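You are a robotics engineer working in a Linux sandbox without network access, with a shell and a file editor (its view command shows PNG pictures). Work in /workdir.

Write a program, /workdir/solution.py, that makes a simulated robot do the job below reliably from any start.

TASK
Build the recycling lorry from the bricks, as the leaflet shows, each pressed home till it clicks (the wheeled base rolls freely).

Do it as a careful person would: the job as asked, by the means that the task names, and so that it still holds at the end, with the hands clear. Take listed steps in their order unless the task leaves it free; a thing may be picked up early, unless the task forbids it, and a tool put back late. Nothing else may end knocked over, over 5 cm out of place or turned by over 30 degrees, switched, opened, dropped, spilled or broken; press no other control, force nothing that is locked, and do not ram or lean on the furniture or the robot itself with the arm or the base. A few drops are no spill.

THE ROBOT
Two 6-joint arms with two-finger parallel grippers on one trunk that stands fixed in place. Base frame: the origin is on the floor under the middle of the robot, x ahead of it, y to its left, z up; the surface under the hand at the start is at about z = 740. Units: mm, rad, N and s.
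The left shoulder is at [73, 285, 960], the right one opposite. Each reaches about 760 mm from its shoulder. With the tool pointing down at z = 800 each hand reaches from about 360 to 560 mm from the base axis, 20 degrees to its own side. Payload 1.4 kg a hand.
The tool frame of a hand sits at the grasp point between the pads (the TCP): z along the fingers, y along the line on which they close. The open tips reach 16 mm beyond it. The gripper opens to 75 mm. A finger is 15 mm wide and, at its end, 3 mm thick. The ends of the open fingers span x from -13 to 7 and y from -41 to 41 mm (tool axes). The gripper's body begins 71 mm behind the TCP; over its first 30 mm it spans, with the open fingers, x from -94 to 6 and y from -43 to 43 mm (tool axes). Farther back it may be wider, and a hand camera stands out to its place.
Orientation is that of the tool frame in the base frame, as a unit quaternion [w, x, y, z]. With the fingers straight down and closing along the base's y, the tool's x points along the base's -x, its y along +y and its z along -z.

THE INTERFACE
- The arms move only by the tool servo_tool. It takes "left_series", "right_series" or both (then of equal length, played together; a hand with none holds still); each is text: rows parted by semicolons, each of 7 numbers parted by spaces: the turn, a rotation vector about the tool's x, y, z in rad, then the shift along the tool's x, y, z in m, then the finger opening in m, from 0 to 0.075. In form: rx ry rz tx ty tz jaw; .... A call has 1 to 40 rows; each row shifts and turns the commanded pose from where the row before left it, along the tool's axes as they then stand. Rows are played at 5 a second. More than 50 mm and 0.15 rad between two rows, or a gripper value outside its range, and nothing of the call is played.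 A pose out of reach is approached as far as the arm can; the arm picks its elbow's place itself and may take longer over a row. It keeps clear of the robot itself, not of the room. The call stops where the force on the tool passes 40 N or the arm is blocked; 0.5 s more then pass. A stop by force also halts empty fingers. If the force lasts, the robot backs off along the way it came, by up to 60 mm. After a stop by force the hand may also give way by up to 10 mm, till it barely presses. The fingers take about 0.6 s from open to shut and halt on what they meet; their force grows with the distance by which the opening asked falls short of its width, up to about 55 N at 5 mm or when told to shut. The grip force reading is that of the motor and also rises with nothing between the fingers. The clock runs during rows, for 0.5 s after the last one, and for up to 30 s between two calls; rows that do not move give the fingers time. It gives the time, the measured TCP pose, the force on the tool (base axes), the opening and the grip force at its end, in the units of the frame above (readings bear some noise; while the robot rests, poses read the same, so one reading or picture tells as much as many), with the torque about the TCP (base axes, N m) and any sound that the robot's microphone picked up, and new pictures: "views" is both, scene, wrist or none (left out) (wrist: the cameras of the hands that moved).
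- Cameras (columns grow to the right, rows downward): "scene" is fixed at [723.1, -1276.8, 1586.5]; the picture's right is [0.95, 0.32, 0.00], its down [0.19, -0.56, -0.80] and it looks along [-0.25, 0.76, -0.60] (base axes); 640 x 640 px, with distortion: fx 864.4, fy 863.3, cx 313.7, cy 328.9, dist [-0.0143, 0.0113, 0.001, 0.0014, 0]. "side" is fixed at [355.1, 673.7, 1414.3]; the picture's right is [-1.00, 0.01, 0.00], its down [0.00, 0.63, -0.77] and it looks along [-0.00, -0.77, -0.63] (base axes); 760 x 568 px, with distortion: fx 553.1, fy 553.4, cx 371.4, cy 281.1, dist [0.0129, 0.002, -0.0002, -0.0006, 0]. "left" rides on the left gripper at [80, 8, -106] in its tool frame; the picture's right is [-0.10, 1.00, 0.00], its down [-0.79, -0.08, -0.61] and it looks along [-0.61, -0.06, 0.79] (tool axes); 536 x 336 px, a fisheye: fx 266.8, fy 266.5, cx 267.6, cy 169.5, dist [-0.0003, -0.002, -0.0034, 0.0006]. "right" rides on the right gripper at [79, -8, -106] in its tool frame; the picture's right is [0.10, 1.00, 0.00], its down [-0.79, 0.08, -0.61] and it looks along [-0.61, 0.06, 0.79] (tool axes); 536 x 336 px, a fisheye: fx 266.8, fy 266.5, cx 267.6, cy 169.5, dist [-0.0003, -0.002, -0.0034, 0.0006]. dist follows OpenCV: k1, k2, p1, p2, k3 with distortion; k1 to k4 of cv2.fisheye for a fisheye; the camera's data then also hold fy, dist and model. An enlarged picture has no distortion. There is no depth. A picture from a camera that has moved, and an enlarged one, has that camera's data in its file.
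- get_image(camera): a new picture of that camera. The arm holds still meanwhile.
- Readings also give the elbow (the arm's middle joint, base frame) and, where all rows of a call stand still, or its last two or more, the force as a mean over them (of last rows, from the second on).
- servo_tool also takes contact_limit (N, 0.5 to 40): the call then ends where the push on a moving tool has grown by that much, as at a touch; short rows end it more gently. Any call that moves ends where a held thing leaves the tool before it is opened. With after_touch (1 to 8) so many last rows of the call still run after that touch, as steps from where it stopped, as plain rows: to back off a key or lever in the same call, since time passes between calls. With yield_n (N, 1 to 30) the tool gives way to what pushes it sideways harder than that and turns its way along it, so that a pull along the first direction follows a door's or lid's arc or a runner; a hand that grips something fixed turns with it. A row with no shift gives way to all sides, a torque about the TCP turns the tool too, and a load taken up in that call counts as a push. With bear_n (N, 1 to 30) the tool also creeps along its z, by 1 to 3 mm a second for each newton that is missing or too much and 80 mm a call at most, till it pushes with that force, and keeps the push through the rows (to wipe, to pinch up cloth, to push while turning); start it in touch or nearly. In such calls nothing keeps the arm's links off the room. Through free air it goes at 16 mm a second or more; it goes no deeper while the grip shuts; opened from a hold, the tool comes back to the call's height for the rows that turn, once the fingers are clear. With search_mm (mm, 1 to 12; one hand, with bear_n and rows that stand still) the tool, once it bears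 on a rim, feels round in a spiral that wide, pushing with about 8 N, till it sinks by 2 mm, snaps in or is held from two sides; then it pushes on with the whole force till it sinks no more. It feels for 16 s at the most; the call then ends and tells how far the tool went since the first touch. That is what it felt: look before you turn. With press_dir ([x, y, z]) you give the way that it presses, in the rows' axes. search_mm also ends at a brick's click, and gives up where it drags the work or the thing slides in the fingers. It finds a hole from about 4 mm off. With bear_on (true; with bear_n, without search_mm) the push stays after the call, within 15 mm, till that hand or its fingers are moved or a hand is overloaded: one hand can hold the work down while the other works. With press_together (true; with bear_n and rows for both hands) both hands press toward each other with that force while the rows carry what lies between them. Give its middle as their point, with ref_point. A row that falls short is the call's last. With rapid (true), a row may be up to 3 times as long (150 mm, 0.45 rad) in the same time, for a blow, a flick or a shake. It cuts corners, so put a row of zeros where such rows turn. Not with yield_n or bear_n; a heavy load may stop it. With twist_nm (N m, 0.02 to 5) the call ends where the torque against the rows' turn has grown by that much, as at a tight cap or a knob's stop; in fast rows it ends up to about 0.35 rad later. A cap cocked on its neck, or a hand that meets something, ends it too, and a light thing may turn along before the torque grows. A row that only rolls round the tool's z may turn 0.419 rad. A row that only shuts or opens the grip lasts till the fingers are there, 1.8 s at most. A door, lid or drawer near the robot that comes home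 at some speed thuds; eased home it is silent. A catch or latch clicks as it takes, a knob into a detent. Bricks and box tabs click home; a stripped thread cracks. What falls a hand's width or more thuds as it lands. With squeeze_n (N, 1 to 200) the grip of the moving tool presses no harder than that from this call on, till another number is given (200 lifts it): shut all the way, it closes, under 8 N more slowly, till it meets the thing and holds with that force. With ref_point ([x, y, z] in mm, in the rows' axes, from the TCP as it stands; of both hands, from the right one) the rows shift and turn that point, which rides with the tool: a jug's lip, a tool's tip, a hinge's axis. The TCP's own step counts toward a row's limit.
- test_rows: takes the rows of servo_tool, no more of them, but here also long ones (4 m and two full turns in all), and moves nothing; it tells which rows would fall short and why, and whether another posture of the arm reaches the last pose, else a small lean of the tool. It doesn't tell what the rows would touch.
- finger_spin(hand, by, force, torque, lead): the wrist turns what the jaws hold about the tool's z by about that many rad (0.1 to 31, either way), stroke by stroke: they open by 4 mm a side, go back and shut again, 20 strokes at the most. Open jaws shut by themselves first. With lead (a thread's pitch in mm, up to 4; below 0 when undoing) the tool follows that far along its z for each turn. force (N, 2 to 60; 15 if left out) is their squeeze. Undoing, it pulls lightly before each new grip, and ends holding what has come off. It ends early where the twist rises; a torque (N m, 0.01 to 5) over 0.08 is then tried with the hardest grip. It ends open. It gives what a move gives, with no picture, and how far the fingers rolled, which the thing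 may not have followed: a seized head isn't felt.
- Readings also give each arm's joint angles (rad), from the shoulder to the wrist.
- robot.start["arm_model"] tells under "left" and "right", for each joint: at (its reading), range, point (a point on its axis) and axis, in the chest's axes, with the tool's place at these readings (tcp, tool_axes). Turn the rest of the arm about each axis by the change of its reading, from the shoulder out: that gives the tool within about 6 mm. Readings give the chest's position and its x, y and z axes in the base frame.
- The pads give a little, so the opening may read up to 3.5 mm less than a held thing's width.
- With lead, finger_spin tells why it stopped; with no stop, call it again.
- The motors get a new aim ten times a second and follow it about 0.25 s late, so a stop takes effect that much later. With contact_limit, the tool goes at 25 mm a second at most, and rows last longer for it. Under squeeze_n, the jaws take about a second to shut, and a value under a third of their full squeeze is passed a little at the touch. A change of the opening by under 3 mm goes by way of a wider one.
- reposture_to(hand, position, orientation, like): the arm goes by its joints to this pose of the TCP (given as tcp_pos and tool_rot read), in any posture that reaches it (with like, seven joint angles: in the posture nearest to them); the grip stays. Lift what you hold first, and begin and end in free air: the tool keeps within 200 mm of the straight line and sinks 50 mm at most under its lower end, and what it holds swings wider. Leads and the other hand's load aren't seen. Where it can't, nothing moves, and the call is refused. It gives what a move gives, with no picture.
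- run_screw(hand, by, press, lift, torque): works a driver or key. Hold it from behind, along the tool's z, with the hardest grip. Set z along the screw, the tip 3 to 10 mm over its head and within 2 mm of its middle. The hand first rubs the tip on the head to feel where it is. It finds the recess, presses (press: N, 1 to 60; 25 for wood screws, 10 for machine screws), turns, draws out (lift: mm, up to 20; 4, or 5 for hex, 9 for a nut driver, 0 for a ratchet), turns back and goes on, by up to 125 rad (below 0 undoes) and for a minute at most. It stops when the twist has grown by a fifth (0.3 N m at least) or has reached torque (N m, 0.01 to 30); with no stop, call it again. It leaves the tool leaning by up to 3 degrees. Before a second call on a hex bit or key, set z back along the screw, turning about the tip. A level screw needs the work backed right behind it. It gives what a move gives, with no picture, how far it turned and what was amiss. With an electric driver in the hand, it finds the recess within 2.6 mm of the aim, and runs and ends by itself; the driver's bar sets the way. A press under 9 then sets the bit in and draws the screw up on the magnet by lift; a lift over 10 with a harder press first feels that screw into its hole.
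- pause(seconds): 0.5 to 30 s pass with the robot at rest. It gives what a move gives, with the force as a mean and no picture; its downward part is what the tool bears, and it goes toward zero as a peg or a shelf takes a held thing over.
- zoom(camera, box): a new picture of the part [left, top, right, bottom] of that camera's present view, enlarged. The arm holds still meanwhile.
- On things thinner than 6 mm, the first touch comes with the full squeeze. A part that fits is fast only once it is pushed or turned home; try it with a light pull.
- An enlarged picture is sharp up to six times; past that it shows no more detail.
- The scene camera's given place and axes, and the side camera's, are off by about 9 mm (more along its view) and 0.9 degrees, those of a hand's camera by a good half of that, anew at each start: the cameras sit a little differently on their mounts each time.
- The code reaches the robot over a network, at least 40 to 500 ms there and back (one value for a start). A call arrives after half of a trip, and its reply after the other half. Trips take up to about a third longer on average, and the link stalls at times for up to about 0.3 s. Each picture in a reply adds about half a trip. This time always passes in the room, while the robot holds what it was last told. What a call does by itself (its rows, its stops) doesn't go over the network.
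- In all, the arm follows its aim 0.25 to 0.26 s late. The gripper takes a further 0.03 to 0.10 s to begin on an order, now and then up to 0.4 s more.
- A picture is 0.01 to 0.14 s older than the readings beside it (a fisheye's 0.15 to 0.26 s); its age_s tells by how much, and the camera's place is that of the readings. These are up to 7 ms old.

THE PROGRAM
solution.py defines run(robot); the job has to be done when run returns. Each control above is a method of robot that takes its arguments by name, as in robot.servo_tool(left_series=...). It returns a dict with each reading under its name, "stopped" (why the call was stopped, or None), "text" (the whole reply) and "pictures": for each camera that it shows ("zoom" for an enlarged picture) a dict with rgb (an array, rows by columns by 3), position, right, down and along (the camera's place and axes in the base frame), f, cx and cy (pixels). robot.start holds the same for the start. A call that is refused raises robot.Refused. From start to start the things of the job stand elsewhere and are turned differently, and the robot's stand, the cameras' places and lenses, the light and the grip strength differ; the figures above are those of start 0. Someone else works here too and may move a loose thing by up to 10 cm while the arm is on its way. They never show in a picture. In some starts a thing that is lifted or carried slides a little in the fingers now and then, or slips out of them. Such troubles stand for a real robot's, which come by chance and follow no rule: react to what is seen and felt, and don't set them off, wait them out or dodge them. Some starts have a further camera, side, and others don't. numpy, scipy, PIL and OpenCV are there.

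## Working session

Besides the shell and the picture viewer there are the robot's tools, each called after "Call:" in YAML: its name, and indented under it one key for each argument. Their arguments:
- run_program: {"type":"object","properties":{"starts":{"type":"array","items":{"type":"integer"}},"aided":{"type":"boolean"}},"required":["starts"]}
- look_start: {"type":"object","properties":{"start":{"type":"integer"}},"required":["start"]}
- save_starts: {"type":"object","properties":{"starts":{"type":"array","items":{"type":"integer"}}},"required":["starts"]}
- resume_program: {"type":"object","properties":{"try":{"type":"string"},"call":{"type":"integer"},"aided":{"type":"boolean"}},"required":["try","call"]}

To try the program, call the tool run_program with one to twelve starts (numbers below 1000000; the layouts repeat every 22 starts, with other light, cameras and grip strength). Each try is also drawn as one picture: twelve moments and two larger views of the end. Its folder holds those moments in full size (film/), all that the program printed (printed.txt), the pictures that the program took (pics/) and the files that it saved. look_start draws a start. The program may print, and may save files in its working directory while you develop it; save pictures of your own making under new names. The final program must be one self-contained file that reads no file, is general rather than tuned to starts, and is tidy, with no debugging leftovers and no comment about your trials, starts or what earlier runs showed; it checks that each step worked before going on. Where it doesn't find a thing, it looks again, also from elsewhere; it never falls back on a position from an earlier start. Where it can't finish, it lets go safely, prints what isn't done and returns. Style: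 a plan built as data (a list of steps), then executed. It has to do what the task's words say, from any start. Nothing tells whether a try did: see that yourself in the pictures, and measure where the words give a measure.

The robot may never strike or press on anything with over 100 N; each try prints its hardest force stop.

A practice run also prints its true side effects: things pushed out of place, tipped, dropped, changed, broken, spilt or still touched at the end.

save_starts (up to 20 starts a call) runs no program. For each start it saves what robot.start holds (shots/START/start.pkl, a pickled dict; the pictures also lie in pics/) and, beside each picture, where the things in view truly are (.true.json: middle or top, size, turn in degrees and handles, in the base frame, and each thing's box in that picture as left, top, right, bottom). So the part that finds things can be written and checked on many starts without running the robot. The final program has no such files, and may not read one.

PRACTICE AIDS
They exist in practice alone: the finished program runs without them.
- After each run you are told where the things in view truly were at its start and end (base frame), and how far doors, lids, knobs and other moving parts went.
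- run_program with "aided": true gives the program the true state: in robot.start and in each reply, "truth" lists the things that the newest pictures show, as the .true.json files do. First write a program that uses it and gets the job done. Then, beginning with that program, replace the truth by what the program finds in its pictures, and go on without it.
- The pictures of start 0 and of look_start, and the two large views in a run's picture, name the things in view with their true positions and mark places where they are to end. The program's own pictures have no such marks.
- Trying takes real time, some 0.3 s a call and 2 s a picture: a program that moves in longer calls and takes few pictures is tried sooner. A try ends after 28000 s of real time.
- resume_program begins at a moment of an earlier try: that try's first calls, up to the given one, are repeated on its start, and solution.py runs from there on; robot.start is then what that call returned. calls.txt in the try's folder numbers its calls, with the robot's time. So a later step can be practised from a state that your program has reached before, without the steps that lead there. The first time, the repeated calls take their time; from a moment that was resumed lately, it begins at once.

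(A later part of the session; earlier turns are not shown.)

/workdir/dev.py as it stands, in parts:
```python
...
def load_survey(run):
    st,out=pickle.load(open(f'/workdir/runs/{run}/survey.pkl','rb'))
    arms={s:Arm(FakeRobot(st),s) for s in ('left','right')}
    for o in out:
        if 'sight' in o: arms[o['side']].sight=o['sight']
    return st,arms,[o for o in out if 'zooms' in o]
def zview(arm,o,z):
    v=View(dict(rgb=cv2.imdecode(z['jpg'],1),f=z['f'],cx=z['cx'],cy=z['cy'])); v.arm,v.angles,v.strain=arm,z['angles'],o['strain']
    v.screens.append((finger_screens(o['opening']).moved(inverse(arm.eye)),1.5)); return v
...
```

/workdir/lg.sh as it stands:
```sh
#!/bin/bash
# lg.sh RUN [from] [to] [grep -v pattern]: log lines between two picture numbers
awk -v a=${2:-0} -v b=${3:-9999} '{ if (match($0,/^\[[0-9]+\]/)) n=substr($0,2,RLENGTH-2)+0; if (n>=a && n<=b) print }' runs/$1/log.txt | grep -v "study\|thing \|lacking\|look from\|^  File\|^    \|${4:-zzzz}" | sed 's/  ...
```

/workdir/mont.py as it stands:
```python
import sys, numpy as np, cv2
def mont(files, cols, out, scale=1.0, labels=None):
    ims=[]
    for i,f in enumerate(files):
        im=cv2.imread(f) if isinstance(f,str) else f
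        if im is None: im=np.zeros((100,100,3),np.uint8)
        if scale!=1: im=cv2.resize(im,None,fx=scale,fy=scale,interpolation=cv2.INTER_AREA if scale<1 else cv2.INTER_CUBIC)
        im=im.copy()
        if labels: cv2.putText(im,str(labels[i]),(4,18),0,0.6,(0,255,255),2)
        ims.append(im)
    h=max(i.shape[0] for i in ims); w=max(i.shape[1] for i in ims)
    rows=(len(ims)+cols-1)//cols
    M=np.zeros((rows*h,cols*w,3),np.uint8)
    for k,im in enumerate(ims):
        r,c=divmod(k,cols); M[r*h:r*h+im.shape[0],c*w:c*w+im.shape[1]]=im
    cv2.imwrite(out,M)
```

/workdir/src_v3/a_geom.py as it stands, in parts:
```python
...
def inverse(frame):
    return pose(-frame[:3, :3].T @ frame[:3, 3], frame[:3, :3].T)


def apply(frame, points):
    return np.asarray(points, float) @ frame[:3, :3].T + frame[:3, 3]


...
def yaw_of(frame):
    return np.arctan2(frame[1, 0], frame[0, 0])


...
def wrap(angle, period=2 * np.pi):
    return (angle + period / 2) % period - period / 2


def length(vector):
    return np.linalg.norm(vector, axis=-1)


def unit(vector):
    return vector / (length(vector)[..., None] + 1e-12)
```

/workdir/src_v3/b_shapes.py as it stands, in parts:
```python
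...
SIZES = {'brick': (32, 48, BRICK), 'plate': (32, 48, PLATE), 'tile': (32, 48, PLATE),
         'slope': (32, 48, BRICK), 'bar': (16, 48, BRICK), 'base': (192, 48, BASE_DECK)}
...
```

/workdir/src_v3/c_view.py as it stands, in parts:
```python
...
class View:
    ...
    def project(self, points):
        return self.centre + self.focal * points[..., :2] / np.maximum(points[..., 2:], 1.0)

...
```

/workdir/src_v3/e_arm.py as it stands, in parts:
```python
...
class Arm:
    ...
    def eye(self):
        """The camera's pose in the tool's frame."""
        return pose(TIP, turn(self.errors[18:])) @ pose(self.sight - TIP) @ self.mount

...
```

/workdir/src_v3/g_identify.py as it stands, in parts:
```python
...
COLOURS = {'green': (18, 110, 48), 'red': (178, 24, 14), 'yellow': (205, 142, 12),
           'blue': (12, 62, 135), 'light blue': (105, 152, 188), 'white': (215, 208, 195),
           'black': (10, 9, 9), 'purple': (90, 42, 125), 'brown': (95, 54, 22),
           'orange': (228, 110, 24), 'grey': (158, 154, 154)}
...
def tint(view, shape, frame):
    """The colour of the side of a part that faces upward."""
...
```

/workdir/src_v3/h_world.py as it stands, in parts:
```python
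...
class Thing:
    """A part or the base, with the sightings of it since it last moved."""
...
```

```bash
cd /workdir; python3 - <<'E'
from mont import *
mont([f'runs/023_start9/dbg/{k:03d}.jpg' for k in (74,75,81)],3,'v/a.png',0.8)
E
```

```text
(no output)
```

View /workdir/v/a.png

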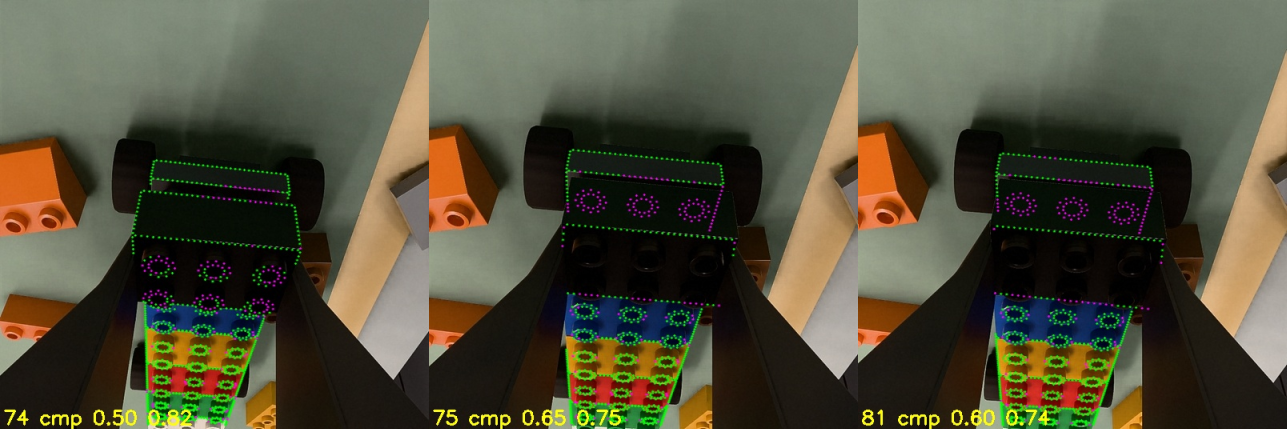

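```bash
cd /workdir; cat > t41.py <<'E'
import re,glob,sys,numpy as np
np.set_printoptions(precision=1,suppress=True,linewidth=200)
num=lambda s:[float(x) for x in re.findall(r'-?\d+\.?\d*',s)]
rows=[]
for f in sorted(glob.glob(f'runs/{sys.argv[1]}_start*/log.txt')):
    part=None;last=None
    for l in open(f):
        l=l.split('] ',1)[-1]
        if '=====' in l: part=l.split()[2 if 'light' not in l else 3]+('*' if abs(num(l)[0])>70 else '')
        if ' peck ' in l: last=dict(run=f[5:-8],part=part,v=num(l),press=[]); rows.append(last)
        if ' pressed ' in l and last: last['press'].append(('True' in l,num(l)))
ok=[r for r in rows if r['press'] and r['press'][-1][0]]; bad=[r for r in rows if r['press'] and not r['press'][-1][0]]
print(len(rows),'pecks; pressed ok',len(ok),'first press',sum(len(r['press'])==1 for r in ok),'bad',len(bad))
v=np.array([r['v'][:8] for r in ok]); print('ok pct',np.percentile(np.c_[np.hypot(v[:,0],v[:,1]),v[:,2],np.hypot(v[:,6],v[:,7])],[5,25,50,75,95,100],axis=0).T)
for r in bad+[r for r in ok if len(r['press'])>1]: print(r['run'][4:],r['part'],np.array(r['v'][:3]),np.array(r['v'][6:8]),[(int(h),np.array(p[2:5])) for h,p in r['press']].__repr__().replace('array','').replace(' ',''))
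E
python3 t41.py 023
```

```text
188 pecks; pressed ok 48 first press 32 bad 20
ok pct [[0.1 0.2 0.3 0.6 1.  1.1]
 [3.1 3.4 3.6 3.9 4.4 4.8]
 [0.4 0.7 0.8 1.  1.5 1.6]]
start0 brick [-1.   0.2  4.6] [-0.9  0.2] [(0,([-1.,0.2,4.4]))]
start0 brick [-0.7  1.5  4. ] [-1.2  1.5] [(0,([-0.8,1.4,3.9]))]
start0 brick [-0.3 -1.6  3.8] [-0.9 -1.6] [(0,([-0.3,-1.6,3.8]))]
start0 brick [ 0.8 -2.   4. ] [ 0.3 -2. ] [(0,([0.9,-2.,3.7]))]
start16 brick [-1.6 -0.4  5.6] [-0.9 -0.3] [(0,([-2.2,-0.3,5.1]))]
start16 brick [-0.6  0.6  4.8] [-0.3  0.6] [(0,([-0.5,0.6,4.7])),(0,([0.9,0.2,0.3])),(0,([0.8,0.2,-0.1])),(0,([0.8,0.2,0.])),(0,([0.8,0.2,-0.]))]
start21 brick [-0.1  0.8  4.4] [-0.2  0.8] [(0,([-0.1,0.7,4.3])),(0,([-0.1,0.6,4.2]))]
start21 brick* [0.9 0.1 4.3] [0.7 0.1] [(0,([1.,0.1,4.3])),(0,([0.9,0.2,4.4]))]
start21 brick* [1.  0.3 4.3] [0.8 0.3] [(0,([1.1,0.3,4.4]))]
start21 tile [1.3 1.4 3.7] [0.5 1.3] [(0,([1.1,1.2,3.8]))]
start21 tile [0.8 0.8 4.3] [0.5 0.8] [(0,([0.8,0.8,4.1]))]
start21 tile [0.8 1.8 3.9] [0.2 1.7] [(0,([0.7,1.9,3.9]))]
start21 tile [-0.   0.7  3.3] [-1.2  0.6] [(0,([-1.,1.1,3.7]))]
start4 brick [-1.2 -0.3  5.1] [-0.6 -0.2] [(0,([-1.2,-0.2,4.9]))]
start4 tile [-0.9 -0.7  4.8] [-0.8 -0.6] [(0,([-1.,-0.7,4.8]))]
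start4 brick [-0.  -0.2  3.7] [-0.8 -0.2] [(0,([-0.,-0.1,2.7])),(0,([-0.,-0.,2.])),(0,([0.7,0.1,1.3])),(0,([0.8,0.1,0.8])),(0,([0.7,0.1,0.7]))]
start4 tile [-1.  -0.   4.5] [-0.9  0. ] [(0,([-1.1,-0.,4.2]))]
start7 brick [-0.4  0.8  4.8] [-0.2  0.8] [(0,([-0.5,0.7,4.7])),(0,([-0.6,0.6,4.9]))]
start7 tile [-0.4 -0.5  4.1] [-1.  -0.6] [(0,([-0.4,-0.6,4.])),(0,([-0.5,-0.5,3.9]))]
start7 brick* [ 3.5 -0.6  3.8] [ 2.5 -0.7] [(0,([2.,-0.7,4.3]))]
start0 brick [ 0.  -0.3  3.7] [-0.7 -0.4] [(0,([0.3,-0.1,0.5])),(1,([0.3,-0.1,0.1]))]
start0 brick [-0.3 -0.3  4. ] [-0.8 -0.4] [(0,([0.8,0.1,0.1])),(0,([0.9,0.1,-0.1])),(1,([0.9,0.,-0.2]))]
start0 brick* [-0.2  0.1  3.8] [-0.8  0. ] [(0,([-0.3,0.1,4.6])),(0,([3.2,1.,1.1])),(1,([3.2,0.2,1.2]))]
start16 brick [-0.1 -0.3  4. ] [-0.6 -0.4] [(0,([0.1,-0.3,0.8])),(1,([0.6,-0.,0.1]))]
start16 brick* [-0.2  0.9  4.1] [0.2 1. ] [(0,([-0.1,0.8,4.1])),(1,([-0.2,-0.1,0.2]))]
start21 brick [-0.4 -0.   3.6] [-1.2 -0.1] [(0,([-0.2,-0.1,0.2])),(1,([-0.1,-0.2,0.]))]
start21 brick [0.1 0.9 4.4] [-0.1  0.9] [(0,([0.1,0.8,4.3])),(1,([0.3,-0.1,-0.1]))]
start21 brick* [0.1 0.  3.3] [1.  0.2] [(0,([-0.3,-0.,-0.1])),(1,([-0.3,-0.,-0.1]))]
start21 tile [0.2 1.1 3.9] [-0.4  1.1] [(0,([0.1,1.,4.])),(0,([-0.2,-0.,1.1])),(1,([-0.1,0.1,-0.]))]
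start21 tile [ 1.1 -0.1  2.8] [-0.1 -0.2] [(0,([-0.4,0.,0.6])),(1,([-0.1,0.1,1.3]))]
start4 brick [-0.1 -0.2  3.8] [-0.9 -0.2] [(0,([-0.1,-0.2,1.])),(1,([-0.1,-0.1,0.7]))]
start4 brick* [0.1 0.7 4.3] [-0.1  0.7] [(0,([0.6,0.1,-0.1])),(1,([0.6,0.1,-0.3]))]
start4 tile [0.  0.1 3.6] [-0.8  0. ] [(0,([-0.2,0.,0.1])),(0,([-0.2,-0.1,0.1])),(1,([-0.3,-0.2,0.3]))]
start4 brick [-0.7  0.5  4.6] [-0.8  0.5] [(0,([-0.7,0.5,4.6])),(1,([-0.,0.2,0.2]))]
start7 tile [0.1 0.2 3.8] [-0.9  0.2] [(0,([-0.6,0.,0.7])),(1,([-0.6,-0.,0.4]))]
start9 brick [0.1 0.7 4.4] [-0.1  0.7] [(0,([0.2,0.7,4.3])),(1,([0.,-0.1,0.1]))]
```

```bash
cd /workdir; for s in 16 4; do grep -n 'DONE home False\|pushed' runs/023_start$s/log.txt | cut -c1-100; done; grep 'pressed\|tips\|=====\|DONE\|pushed\|robot:' runs/023_start16/log.txt | sed 's/  */ /g' | cut -c1-130 | head -32
```

```text
459:[143]   pushed 5
338:[90]   pushed 3
341:[91]   pushed 3
342:[91]   DONE home False 3 off berth [-20.61  -1.5   -0.66] [ 0.5 -0.5  7.2]
540:[176]   pushed 8
[18] ===== green brick 48.0 32.0 [375.4 -72.8 749. ] yaw 14.3 up [ 0. -0.] cpu 77 wall 795
[21] tips [-2.29 -0.12 4.07] lean 12
[26] pressed 36 0 False [ 0.07 -0.26 0.82] [ 0.1 -0.2 -0.2] F [-2.1 -0.6 -0.3]
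[26] robot: ['heard: click']
[27] pressed 36 12 True [ 0.57 -0.01 0.1 ] [ 0.4 -1.2 0.3] F [1.4 0. 0. ]
[28] DONE home True 1 off berth [3.14 2.25 0.77] [ 0.5 -0.3 -0.1]
[28] ===== grey tile 48.0 51.2 [ 539.5 -384. 749. ] yaw 0.0 up [0. 0.] cpu 79 wall 904
[34] tips [ 1.05 -0.08 2.54] lean 13
[37] robot: ['heard: click']
[38] pressed 36 0 True [-0.27 0.02 0.3 ] [ 0.3 -0.1 0.4] F [4.2 0.3 1.2]
[39] DONE home True 2 off berth [ 2.45 2.23 -0.02] [ 0.5 -0.4 0.3]
[39] ===== white brick 80.0 32.0 [270.4 283.6 741.2] yaw 90.9 up [ 0.2 -0.3] cpu 81 wall 1052
[45] tips [-0.18 0.02 5.49] lean 12
[51] pressed 36 0 False [-0.09 0.82 4.14] [ 0.3 -0. -0.2] F [-4.8 -1. 2.2]
[51] robot: ['heard: click']
[52] pressed 36 12 True [-0.23 -0.08 0.23] [-0.3 0.2 -0.1] F [-1.9 -0.6 1.5]
[52] robot: ['heard: pop']
[52] robot: ['heard: click']
[53] DONE home True 3 off berth [-1.18 1.34 1.59] [-0.2 -0.3 -0.1]
[53] ===== white plate 80.0 51.2 [264.2 140.2 746.2] yaw 115.1 up [-10.8 -0.4] cpu 85 wall 1218
[65] tips [ 1.16 -0.06 2.23] lean 13
[68] robot: ['heard: click']
[69] pressed 36 0 True [-0.27 0. -0.16] [ 0.1 0. -0.2] F [2.9 0.6 2.9]
[70] DONE home True 4 off berth [-1.41 1.62 1.42] [ 0. -0.2 0.2]
[70] ===== orange bar 88.0 57.6 [ 279.2 -450. 754.1] yaw -88.0 up [-55.5 -14.3] cpu 89 wall 1412
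[84] tips [ 1.33 -0.15 7.23] lean 15
[87] robot: ['stopped in row 4 (right hand): the force on the tool passed its limit at 40 N (the readings are from after the stop)
[93] ===== red brick 16.0 32.0 [ 289.3 -387.2 748.9] yaw 6.2 up [0.1 0. ] cpu 98 wall 1659
[96] tips [-2.71 0.02 5.18] lean 4
[111] pressed 36 0 False [-2.25 -0.34 5.11] [ 0.4 -0.5 -0.3] F [-0.2 -0.5 2.1]
[132] tips [-1.57 -0.06 6.98] lean 12
[137] pressed 36 0 False [-0.5 0.63 4.72] [0.1 0. 0.6] F [-1.9 -0.5 3.7]
```

```bash
cd /workdir; W=190 ./lg.sh 023_start16 136 144 'trim'; W=190 ./lg.sh 023_start16 52 53 'trim'; echo; W=190 ./lg.sh 023_start4 80 91 'trim\|peck'; python3 - <<'E'
from mont import *
mont([f'runs/023_start16/dbg/{k:03d}.jpg' for k in (141,142)]+[f'runs/023_start4/dbg/{k:03d}.jpg' for k in (88,)],3,'v/a.png',0.8)
E
```

```text
[136] cmp 0.75 0.75 held [0.01 -0.05 -0.08] [-0.2 0. -0.] lorry [-1.58 0.3 -1.47] [0.4 -0.1 0.]
[136] peck [-0.59 0.56 4.84] [-0.1 0.5 0.4] level [-0.34 0.59] rolled -0.0 drift [-0.97 1.59 0.] [0. -0.6 -0.7] F [-0.2 -0.1 4.4]
[137] cmp 0.74 0.75 held [-0.01 0.07 0.05] [0.2 -0.1 0.2] lorry [-0.13 -0.01 -2.25] [-0.1 0.4 -0.]
[137] pressed 36 0 False [-0.5 0.63 4.72] [0.1 0. 0.6] F [-1.9 -0.5 3.7]
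[137] robot: ['stopped in row 11 (right hand): the force on the tool passed its limit at 40 N (the readings are from after the stop); the commanded pose is now the measured one']
[137] reset [-5. -4.41 -0.73] [1. -1.6 -0.]
[137] stop 1
[138] cmp 0.76 0.74 held [1.11 0.27 -0.59] [0.5 -0.9 0.2] lorry [-0.34 0.72 1.52] [0. 2. 0.3]
[138] pressed 36 12 False [0.94 0.18 0.29] [0.6 -2.9 0.5] F [1.5 1.4 6.2]
[139] cmp 0.77 0.74 held [-0.06 0. -0.07] [-0. 0.3 0.] lorry [0.05 0.02 0.11] [0. -0.6 0.1]
[139] pressed 36 16 False [0.83 0.16 -0.05] [0.5 -2. 0.4] F [-2. -0.5 6.2]
[140] cmp 0.78 0.74 held [0. 0. 0.04] [0. -0. 0.] lorry [0.04 -0. -0.03] [0. -0.1 0.]
[140] pressed 36 20 False [0.79 0.16 0.02] [0.5 -1.9 0.4] F [0.4 1. 8.2]
[141] cmp 0.78 0.74 held [-0.03 -0.02 -0.02] [-0.1 0.3 -0.1] lorry [0.01 -0.04 0.01] [-0.2 -0.2 -0.1]
[141] pressed 36 24 False [0.75 0.18 -0.02] [0.7 -1.4 0.4] F [-0.6 0.1 6.7]
[141] slots [0. -275. -321. -337. -309.] 386
[142] sight 6 0.7 [1.44 1. 0.17] [0.9 -0.6 0.4]
[142] robot: ['heard: click']
[142] slots [0. -298. -445. -384. -480.] 504
[143] sight 6 0.75 [3.84 -1.91 1.05] [-1.1 0.5 -0.]
[143] pushed 5
[143] DONE home True 5 off berth [15.52 19.77 1.49] [0.4 -0.6 12.8]
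[143] ===== grey tile 16.0 51.2 [269.6 -55.7 746.] yaw 107.8 up [-11.1 -1.6] cpu 112 wall 2555
[143] direct 0.4
[144] sight 14 0.85 [0.87 -1.72 0.19] [-0.2 1.1 0.]
[52] cmp 0.84 0.76 held [0.25 0.12 -0.1] [0.3 -0.2 0.3] lorry [-0.1 0.79 1.73] [0.3 0. 0.2]
[52] pressed 36 12 True [-0.23 -0.08 0.23] [-0.3 0.2 -0.1] F [-1.9 -0.6 1.5]
[52] robot: ['heard: pop']
[52] robot: ['heard: click']
[52] slots [0. -367. -364. -395. -430.] 515
[53] sight 6 0.77 [0.8 -0.98 1.15] [-0.3 -0.3 -0.3]
[53] DONE home True 3 off berth [-1.18 1.34 1.59] [-0.2 -0.3 -0.1]
[53] ===== white plate 80.0 51.2 [264.2 140.2 746.2] yaw 115.1 up [-10.8 -0.4] cpu 85 wall 1218
[53] direct inf
[53] shift with left 0.3 0.5 width 48.0 64.0 tool z [-0. 0. -1.]

[80] cmp 0.72 0.62 held [-0.53 -0.21 0.7] [-0.2 -0.1 -0.3] lorry [-1.2 -0.43 1.06] [-0.1 -0.1 -0.3]
[81] cmp 0.75 0.65 held [-0.02 0.25 0.02] [0.6 0.1 0.5] lorry [-0.18 0.18 -0.66] [0.2 -0.1 0.2]
[82] cmp 0.73 0.65 held [0.05 -0.28 -0.08] [-0.7 -0. -0.4] lorry [0.67 -0.39 -0.6] [0.2 0.1 0.]
[83] cmp 0.73 0.65 held [0.05 0.03 -0.05] [0. -0. -0.1] lorry [-2.65 -0.08 -0.48] [0.1 -0.1 -0.1]
[84] cmp 0.75 0.66 held [0.02 0.12 0.02] [0.3 -0.1 0.3] lorry [0.03 0.01 -0.81] [-0.1 0.1 0.3]
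[84] pressed 36 0 False [-0.04 -0.06 2.67] [0.5 -0.2 -0.1] F [-2.1 -0.8 2.9]
[85] cmp 0.74 0.65 held [0.06 0.01 -0.05] [-0. 0. 0.] lorry [0. -0.02 -0.75] [-0. 0.9 0.2]
[85] pressed 36 12 False [-0.01 -0.03 2.03] [0.5 -1.1 -0.2] F [1.4 -0.2 4.2]
[85] robot: ['heard: pop']
[86] cmp 0.76 0.66 held [0.66 0.13 -0.33] [0.3 -0.6 0.2] lorry [-0.08 -0.02 -0.55] [-0.2 0.8 0.]
[86] pressed 36 16 False [0.72 0.12 1.26] [1. -2.4 -0.1] F [-2.1 -1. 4.3]
[87] cmp 0.73 0.65 held [0.02 0.01 -0.02] [-0. -0. 0.1] lorry [-0.02 -0. -0.15] [-0.1 0.9 0.]
[87] pressed 36 20 False [0.75 0.12 0.77] [1.1 -3.4 -0.] F [-1.3 -1.4 5.1]
[88] cmp 0.71 0.64 held [-0.05 0.01 -0.05] [0.1 0.1 -0.] lorry [-0.01 -0. -0.39] [-0.1 0. 0.]
[88] pressed 36 24 False [0.71 0.14 0.73] [1.2 -3.3 -0.1] F [1.6 1.1 3.9]
[88] slots [0. -240. -265. -322. -276.] 325
[89] sight 6 0.64 [2.98 2.21 -0.65] [1.6 -1.2 0.4]
[89] robot: ['heard: click']
[89] slots [0. -242. -268. -363. -338.] 374
[90] sight 6 0.67 [-3.83 -1.97 -0.14] [-1.7 1. -0.3]
[90] pushed 3
[90] slots [0. -248. -263. -375. -349.] 381
[91] sight 6 0.67 [-0.22 0.03 -0.11] [0.1 0.1 0.1]
[91] pushed 3
[91] DONE home False 3 off berth [-20.61 -1.5 -0.66] [0.5 -0.5 7.2]
[91] ===== grey tile 16.0 51.2 [291.1 -584.6 748.9] yaw 118.8 up [-0. -0.] cpu 86 wall 1441
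[91] direct 0.0
```

View /workdir/v/a.png

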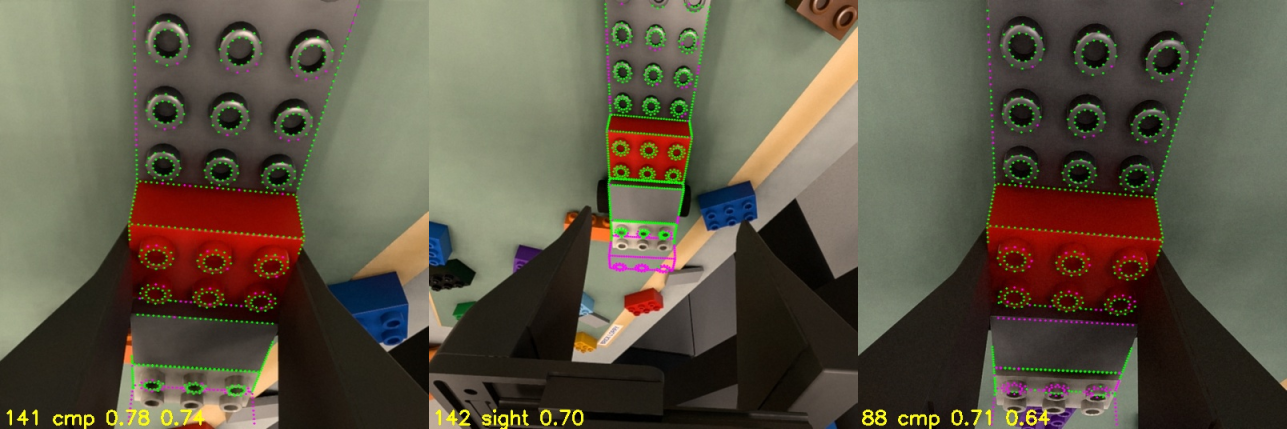

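```bash
cd /workdir; grep 'thing \|lacking' runs/023_start9/log.txt | sed 's/  */ /g' | cut -c1-90 | tail -30; grep 'study' runs/023_start9/log.txt | grep 'False\|brown' | sed 's/  */ /g' | cut -c1-110; ls shots | head -30 | tr '\n' ' '; python3 - <<'E'
from dev import *
d=pickle.load(open('runs/023_start9/cmp/074.pkl','rb')); im=cv2.imdecode(d['jpg'],1); print(np.median(im[292:312,378:405].reshape(-1,3),0),np.median(im[320:350,385:405].reshape(-1,3),0))
E
grep berth runs/023_start9/log.txt | head -1
```

```text
[0] lacking [('orange', 'bar'), ('blue', 'brick'), ('orange', 'slope'), ('grey', 'tile'), 
[0] lacking [('grey', 'tile'), ('dark grey', 'base'), ('red', 'brick'), ('green', 'brick')
[0] lacking [('grey', 'tile'), ('green', 'brick')] unseen 0.43 mat [ 529.31 -200.52 -0.01 
[0] lacking [('green', 'brick')] unseen 0.26 mat [ 531.5 -202.5 0. 130. 392. 749. ]
[0] lacking [] unseen 0.12 mat [ 533.15 -197.39 0.02 130.08 393. 749. ]
[0] lacking [] unseen 0.09 mat [ 534.71 -184.61 0.02 129.79 375.92 749. ]
[0] thing dark grey base 1 536 [ 575.6 -222.6 749. ] yaw 91.3 up [-0. -0.]
[0] thing yellow brick 5 866 [ 493.1 -248.2 749.1] yaw 103.2 up [-0. 0.]
[0] thing red brick 5 848 [ 413.6 -144.2 749. ] yaw 146.8 up [ 0. -0.]
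[0] thing red brick 4 706 [515.7 254. 739.5] yaw 117.3 up [-0. -0.1]
[0] thing yellow brick 4 679 [ 417.4 -237.6 749.1] yaw 159.2 up [0. 0.]
[0] thing blue brick 4 679 [614.3 40.2 749. ] yaw 137.9 up [ 0. -0.]
[0] thing purple brick 4 668 [547.9 -74. 749. ] yaw -0.0 up [ 0. -0.]
[0] thing black brick 4 626 [423.7 -76.9 749. ] yaw 94.6 up [ 0.1 -0.1]
[0] thing green brick 3 464 [466.1 85.4 749. ] yaw 107.3 up [ 0. -0.]
[0] thing white plate 3 461 [359.8 128.3 743.8] yaw 24.8 up [-11.6 0. ]
[0] thing blue brick 2 355 [392.2 -19.7 749. ] yaw 47.2 up [-0.2 -0. ]
[0] thing orange bar 3 343 [ 567.9 -357.5 748.9] yaw 77.1 up [ 0. -0.]
[0] thing white brick 2 324 [374.7 205.1 743.4] yaw 130.9 up [-10.4 12. ]
[0] thing green brick 2 319 [605.8 201. 746. ] yaw -0.1 up [ 0.1 17.9]
[0] thing light blue brick 2 317 [369.9 52.9 746.7] yaw 149.5 up [-15.5 0.2]
[0] thing orange slope 2 230 [ 551.8 -457.5 749.1] yaw 100.9 up [0. 0.]
[0] thing grey tile 2 171 [623.4 -27.7 749. ] yaw 163.7 up [-0. 0.]
[0] thing grey tile 2 159 [ 357.1 -521.8 748.5] yaw 67.6 up [-10.2 -0.1]
[0] thing grey tile 1 89 [ 556.9 -537. 749. ] yaw 130.9 up [-0. -0.]
[0] thing grey tile 1 76 [ 368.8 -448.1 747. ] yaw 36.6 up [-15.2 -0.9]
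[0] study 0.59 brick brown 0.82 78 False False [439.2 -58.9 766.8] yaw 93.7 up [-1.9 -3.4]
[0] study 0.56 brick blue 0.87 114 False False [414.2 -0.9 762.1] yaw -133.7 up [-5.2 -2.9]
[0] study 1.18 brick white 0.82 158 True False [ 437.9 -406.6 745.5] yaw 0.6 up [-0.1 -0. ]
[0] study 1.08 brick yellow 0.89 177 True False [ 500.6 -254.1 746.2] yaw 101.8 up [-0.9 0.5]
[0] study 0.87 brick black 0.6 85 True False [ 591.9 -157.7 757.8] yaw 0.2 up [-1.2 0.1]
[0] study 0.85 plate white 0.63 87 True False [ 581.2 -151.2 772.8] yaw 90.0 up [-0.8 0.4]
[0] study 0.49 brick black 0.8 84 False False [422.4 -75.3 749. ] yaw 94.6 up [ 1.1 -0.9]
[0] study 1.08 tile grey 0.94 93 True False [675.9 -10.8 763.1] yaw 170.9 up [-2.9 1.6]
[0] study 0.99 brick brown 0.84 163 True False [464.8 90.7 747.5] yaw 111.1 up [ 1.7 -1.4]
[0] study 0.97 tile grey 0.93 92 True False [628.8 -11.2 743.8] yaw 167.8 up [ 0.8 -0.9]
[0] study 0.9 brick light blue 0.87 173 True False [371.4 52.2 747.7] yaw 153.3 up [-14.3 -2.1]
[0] study 0.41 tile grey 0.68 43 True False [ 750.9 -155.5 749.5] yaw -123.9 up [ 12.1 -10.1]
[0] study 0.33 base dark grey 0.78 530 False False [ 570.4 -221.6 750.8] yaw 91.9 up [-0.6 -0.3]
[0] study 0.93 brick light blue 0.79 130 True False [385.4 -19.6 752.3] yaw 48.0 up [-2.5 -0.7]
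[0] study 0.91 brick brown 0.75 135 True True [418.1 -76.6 750.2] yaw 95.3 up [ 0.7 -1.2]
[0] study 0.86 plate white 0.91 171 True False [351.2 128. 748.8] yaw 25.3 up [-11.6 -0.5]
[0] study 0.47 brick white 0.86 163 True False [364.5 205.1 748.6] yaw 131.5 up [-10.4 11.3]
[0] study 0.3 base dark grey 0.79 208 False False [ 572.1 -223.7 753.7] yaw 91.4 up [-0.3 0.3]
[0] study 1.01 tile grey 0.94 80 True False [620.3 -28.2 751.6] yaw 163.9 up [-0.2 0.4]
[0] study 0.89 brick brown 0.8 150 True True [421.4 -77.7 750.8] yaw 94.7 up [ 0.8 -0.4]
[0] study 0.5 tile grey 0.64 48 True False [ 729.9 -179.5 758.4] yaw 141.3 up [ 16.3 -11.3]
0 1 10 11 12 13 14 15 16 17 18 19 2 20 21 3 4 5 6 7 8 9 [26. 14.  1.] [45. 22.  2.]
[1] berth [ 465.5 -390.   749. ] yaw 82.0 up [0. 0.] base [ 576.3 -225.7  748.8] yaw 91.3 up [-0.1  0.3]
```

```bash
cd /workdir; ls v/id*.pkl; sed -n 1,40p t23.py; ls runs/023_start9/pics | wc -l;  ls runs/023_start9/pics | head -12; cat runs/023_start9/pics/$(ls runs/023_start9/pics | grep 'zoom.*json' | sed -n 12p) | cut -c1-500
```

```text
v/id0.pkl
v/id1.pkl
v/id16.pkl
v/id3.pkl
v/id4.pkl
v/id7.pkl
from dev import *
cv2.setNumThreads(1)
for run in sys.argv[1:]:
  st,arms,out=load_survey('019_start'+run); res=[]; t=time.time()
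  for k,o in enumerate(out):
    arm=arms[o['side']]
    for j,z in enumerate(o['zooms']):
        v=zview(arm,o,z); s,kind,place,yaw=z['hint']
        e,sc,shape,T=identify(v,place,yaw,{'base':UPRIGHT} if kind=='base' else {k:STANCES[k] for k in shapes_for(v,place)})
        if kind=='base' and shape: T,sc=best_slot(v,SHAPES['base'],T); e=evidence(v,SHAPES['base'],T)
        if shape: res.append(dict(k=k,j=j,hint=s,e=e,sc=sc,shape=shape,T=T,W=arm.camera_of(v)@T,tint=tint(v,shape,T),n=len(v.outline(SHAPES[shape],T)[0])))
  print(run,len(res),time.time()-t); pickle.dump(res,open(f'v/id{run}.pkl','wb'))
706
000_left.json
000_left.png
000_right.json
000_right.png
000_scene.json
000_scene.png
000_side.json
000_side.png
003_zoom.json
003_zoom.png
006_zoom.json
006_zoom.png
{"position": [166.7, -106.3, 1081.0], "right": [0.1607, 0.987, 0.0059], "down": [0.7792, -0.1306, 0.613], "along": [0.6058, -0.0939, -0.79], "f": 1999.6, "cx": -138.9, "cy": 122.3, "age_s": 0.224}
```

```bash
cd /workdir; cat > t42.py <<'E'
from dev import *
def side_tint(view,shape,frame):
    size=np.array(SIZES[shape]); eye=inverse(frame)[:3,3]-Z*size[2]/2
    k=abs(eye[:2]).argmax(); shares=np.array(list(itertools.product(np.linspace(-0.3,0.3,5),repeat=3))); shares[:,k]=0.49*np.sign(eye[k])
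    p=apply(frame,(shares+Z/2)*size); px=np.clip(view.project(p).round().astype(int),0,view.size-1)
    return np.median(view.rgb[px[:,1],px[:,0]],axis=0), abs(unit(eye)[k])
D=[]
for run in '0 1 3 4 7 16'.split():
    st,arms,out=load_survey('019_start'+run); res=[r for r in pickle.load(open(f'v/id{run}.pkl','rb')) if r['sc']>.72 and r['shape']=='brick' and r['e']>90]
    cl=[]
    for r in res:
        o=out[r['k']]; v=zview(arms[o['side']],o,o['zooms'][r['j']]); r['side'],r['face']=side_tint(v,'brick',r['T']); r['tint']=tint(v,'brick',r['T'])
        for c in cl:
            if length(c[0]['W'][:2,3]-r['W'][:2,3])<28 and abs(wrap(yaw_of(c[0]['W'])-yaw_of(r['W']),np.pi))<.2: c.append(r); break
        else: cl.append([r])
    for c in cl:
        t=Thing('brick',c[0]['W']); t.tints=[r['tint'] for r in c]
        for r in c: D.append((run,t.colour,len(c),r['tint'],r['side'],r['face']))
pickle.dump(D,open('v/tints.pkl','wb'))
for col in COLOURS:
    d=[x for x in D if x[1]==col and x[2]>1]
    if not d: continue
    T=np.array([x[3] for x in d]); S=np.array([x[4] for x in d if x[5]>.25])
    print(col,len(d),'top',np.median(T,0),'side',np.percentile(S,[5,50,95],axis=0).round().astype(int).tolist())
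for x in D:
    if x[1] in('black','brown'): print(x[0],x[1],x[3].astype(int),x[4].astype(int),round(x[5],1),end=' | ')
E
python3 t42.py | sed 's/  */ /g; s/\[ /[/g'
```

```text
green 67 top [17. 107. 45.] side [[1, 38, 9], [3, 65, 21], [42, 93, 39]]
red 64 top [173.5 24. 13. ] side [[57, 7, 1], [95, 15, 3], [142, 28, 12]]
yellow 57 top [199. 134. 11.] side [[72, 53, 0], [118, 81, 1], [186, 131, 11]]
blue 58 top [12.5 61. 128. ] side [[1, 22, 42], [4, 36, 74], [40, 64, 121]]
light blue 29 top [109. 157. 184.] side [[15, 48, 58], [46, 75, 97], [101, 138, 165]]
white 9 top [222. 212. 203.] side [[72, 75, 62], [124, 127, 115], [217, 210, 204]]
black 10 top [13. 10.5 9.5] side [[1, 7, 3], [3, 11, 5], [11, 19, 17]]
purple 40 top [87.5 40. 122.5] side [[19, 4, 34], [34, 10, 62], [62, 27, 104]]
brown 27 top [98. 57. 25.] side [[28, 19, 1], [46, 31, 5], [74, 51, 28]]
0 brown [79 43 12] [42 26 3] 0.6 | 0 brown [91 66 46] [42 32 12] 0.3 | 0 brown [80 45 12] [29 20 2] 0.7 | 0 brown [71 39 10] [31 19 1] 0.9 | 0 black [13 9 7] [23 36 23] 0.3 | 1 brown [91 51 18] [32 22 2] 0.6 | 1 brown [87 49 25] [31 31 14] 0.3 | 1 brown [112 81 61] [52 35 11] 0.4 | 1 brown [74 40 9] [44 23 2] 0.7 | 1 brown [78 43 17] [45 25 3] 0.6 | 1 black [15 12 13] [17 21 23] 0.4 | 1 black [7 6 9] [4 7 9] 0.7 | 1 black [4 3 4] [4 7 10] 0.7 | 3 brown [78 44 12] [27 19 2] 0.6 | 3 brown [109 69 38] [75 60 31] 0.3 | 3 brown [118 82 57] [61 39 10] 0.5 | 3 brown [91 56 22] [56 34 4] 0.6 | 3 brown [90 55 23] [60 34 4] 0.7 | 3 brown [98 57 22] [36 28 5] 0.6 | 3 black [10 9 7] [3 10 3] 0.8 | 3 black [11 8 7] [2 9 3] 0.8 | 3 black [9 9 5] [2 12 5] 0.8 | 4 brown [76 39 7] [50 27 3] 0.6 | 4 brown [83 47 20] [48 33 10] 0.3 | 4 brown [74 37 9] [28 18 1] 0.6 | 4 black [9 5 3] [6 6 5] 0.7 | 7 brown [107 68 42] [46 41 22] 0.4 |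 7 brown [118 88 70] [75 55 30] 0.4 | 7 brown [117 73 45] [68 42 13] 0.6 | 7 brown [109 65 31] [64 39 11] 0.6 | 7 brown [109 72 48] [65 39 9] 0.7 | 7 brown [116 77 50] [70 42 11] 0.7 | 7 brown [109 68 35] [45 29 6] 0.8 | 7 black [23 20 23] [9 24 19] 0.6 | 16 black [16 13 10] [3 13 5] 0.8 | 16 black [32 32 27] [1 9 3] 0.8 | 16 black [29 28 23] [2 16 5] 0.6 | 16 black [19 17 12] [3 13 5] 0.6 | 16 brown [113 65 30] [53 31 4] 0.6 | 16 brown [114 82 63] [38 20 2] 0.5 | 16 brown [100 55 18] [37 26 5] 0.6 | 
```

```bash
cd /workdir; cat > t43.py <<'E'
from dev import *
D=[x for x in pickle.load(open('v/tints.pkl','rb')) if x[2]>1]
names=[c for c in COLOURS if c not in('orange','grey')]
def unl(seen,colour,shaded,P):
    light,gsd,rel,gloss,bsd,b0=P if shaded else (1,.18,.045,(1,1,1),25,.3)
    reference=np.array(COLOURS[colour],float)*light
    noise=5+rel*seen.max()
    slopes=np.r_[np.c_[reference,gloss]/noise,[[1/gsd,0],[0,1/bsd]]]
    misses=np.r_[(seen-reference)/noise,0,b0]
    misses-=slopes@np.linalg.lstsq(slopes,misses,rcond=None)[0]
    return misses@misses
for P in ((.55,.35,.07,(.7,1,.75),14,.3),(.55,.35,.07,(.7,1,.75),14,0),(.55,.3,.045,(.7,1,.75),14,0),(.55,.3,.07,(1,1,1),14,0)):
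    S=np.array([[unl(x[4],c,True,P) for c in names] for x in D if x[5]>.3]); T=np.array([[unl(x[3],c,False,P) for c in names] for x in D if x[5]>.3]); y=np.array([names.index(x[1]) for x in D if x[5]>.3])
    def marg(C):
        own=C[np.arange(len(y)),y]; o=C.copy(); o[np.arange(len(y)),y]=99; return o.min(1)-own
    print(P,len(y),'side own pct',np.percentile(S[np.arange(len(y)),y],[50,90,97]),'wrong side/top/both',[(marg(C)<0).sum() for C in(np.log1p(S),np.log1p(T),np.log1p(S)+np.log1p(T))],'margin both',np.percentile(marg(np.log1p(S)+np.log1p(T)),[1,5,50]))
m=marg(np.log1p(S)+np.log1p(T)); E=[x for x in D if x[5]>.3]
for k in np.argsort(m)[:6]: print(E[k][:2],E[k][3:],round(m[k],1),names[(np.log1p(S)+np.log1p(T))[k].argmin()])
E
python3 t43.py | sed 's/array//g'
```

```text
(0.55, 0.35, 0.07, (0.7, 1, 0.75), 14, 0.3) 355 side own pct [1.03 2.61 4.86] wrong side/top/both [np.int64(13), np.int64(5), np.int64(1)] margin both [0.66 1.96 4.57]
(0.55, 0.35, 0.07, (0.7, 1, 0.75), 14, 0) 355 side own pct [0.85 2.71 4.97] wrong side/top/both [np.int64(12), np.int64(5), np.int64(1)] margin both [0.61 2.17 4.59]
(0.55, 0.3, 0.045, (0.7, 1, 0.75), 14, 0) 355 side own pct [1.14 3.58 6.85] wrong side/top/both [np.int64(13), np.int64(5), np.int64(1)] margin both [0.67 2.08 4.77]
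(0.55, 0.3, 0.07, (1, 1, 1), 14, 0) 355 side own pct [0.87 2.95 4.84] wrong side/top/both [np.int64(8), np.int64(5), np.int64(1)] margin both [0.71 2.25 4.61]
('4', 'blue') (([ 68.,  81., 131.]), ([40., 27., 32.]), np.float64(0.3184965923028221)) -0.5 light blue
('0', 'red') (([164.,  69.,  61.]), ([53., 14.,  2.]), np.float64(0.3778070702457227)) 0.2 red
('3', 'blue') (([ 61.,  76., 123.]), ([27., 35., 74.]), np.float64(0.46959825569280084)) 0.4 blue
('1', 'green') (([ 77., 114.,  87.]), ([38., 49., 18.]), np.float64(0.35007673968492065)) 0.5 green
('0', 'red') (([179., 108.,  96.]), ([77., 15.,  3.]), np.float64(0.45600184841224584)) 0.9 red
('7', 'blue') (([ 90., 124., 203.]), ([ 21.,  64., 117.]), np.float64(0.42215598470650345)) 0.9 blue
```

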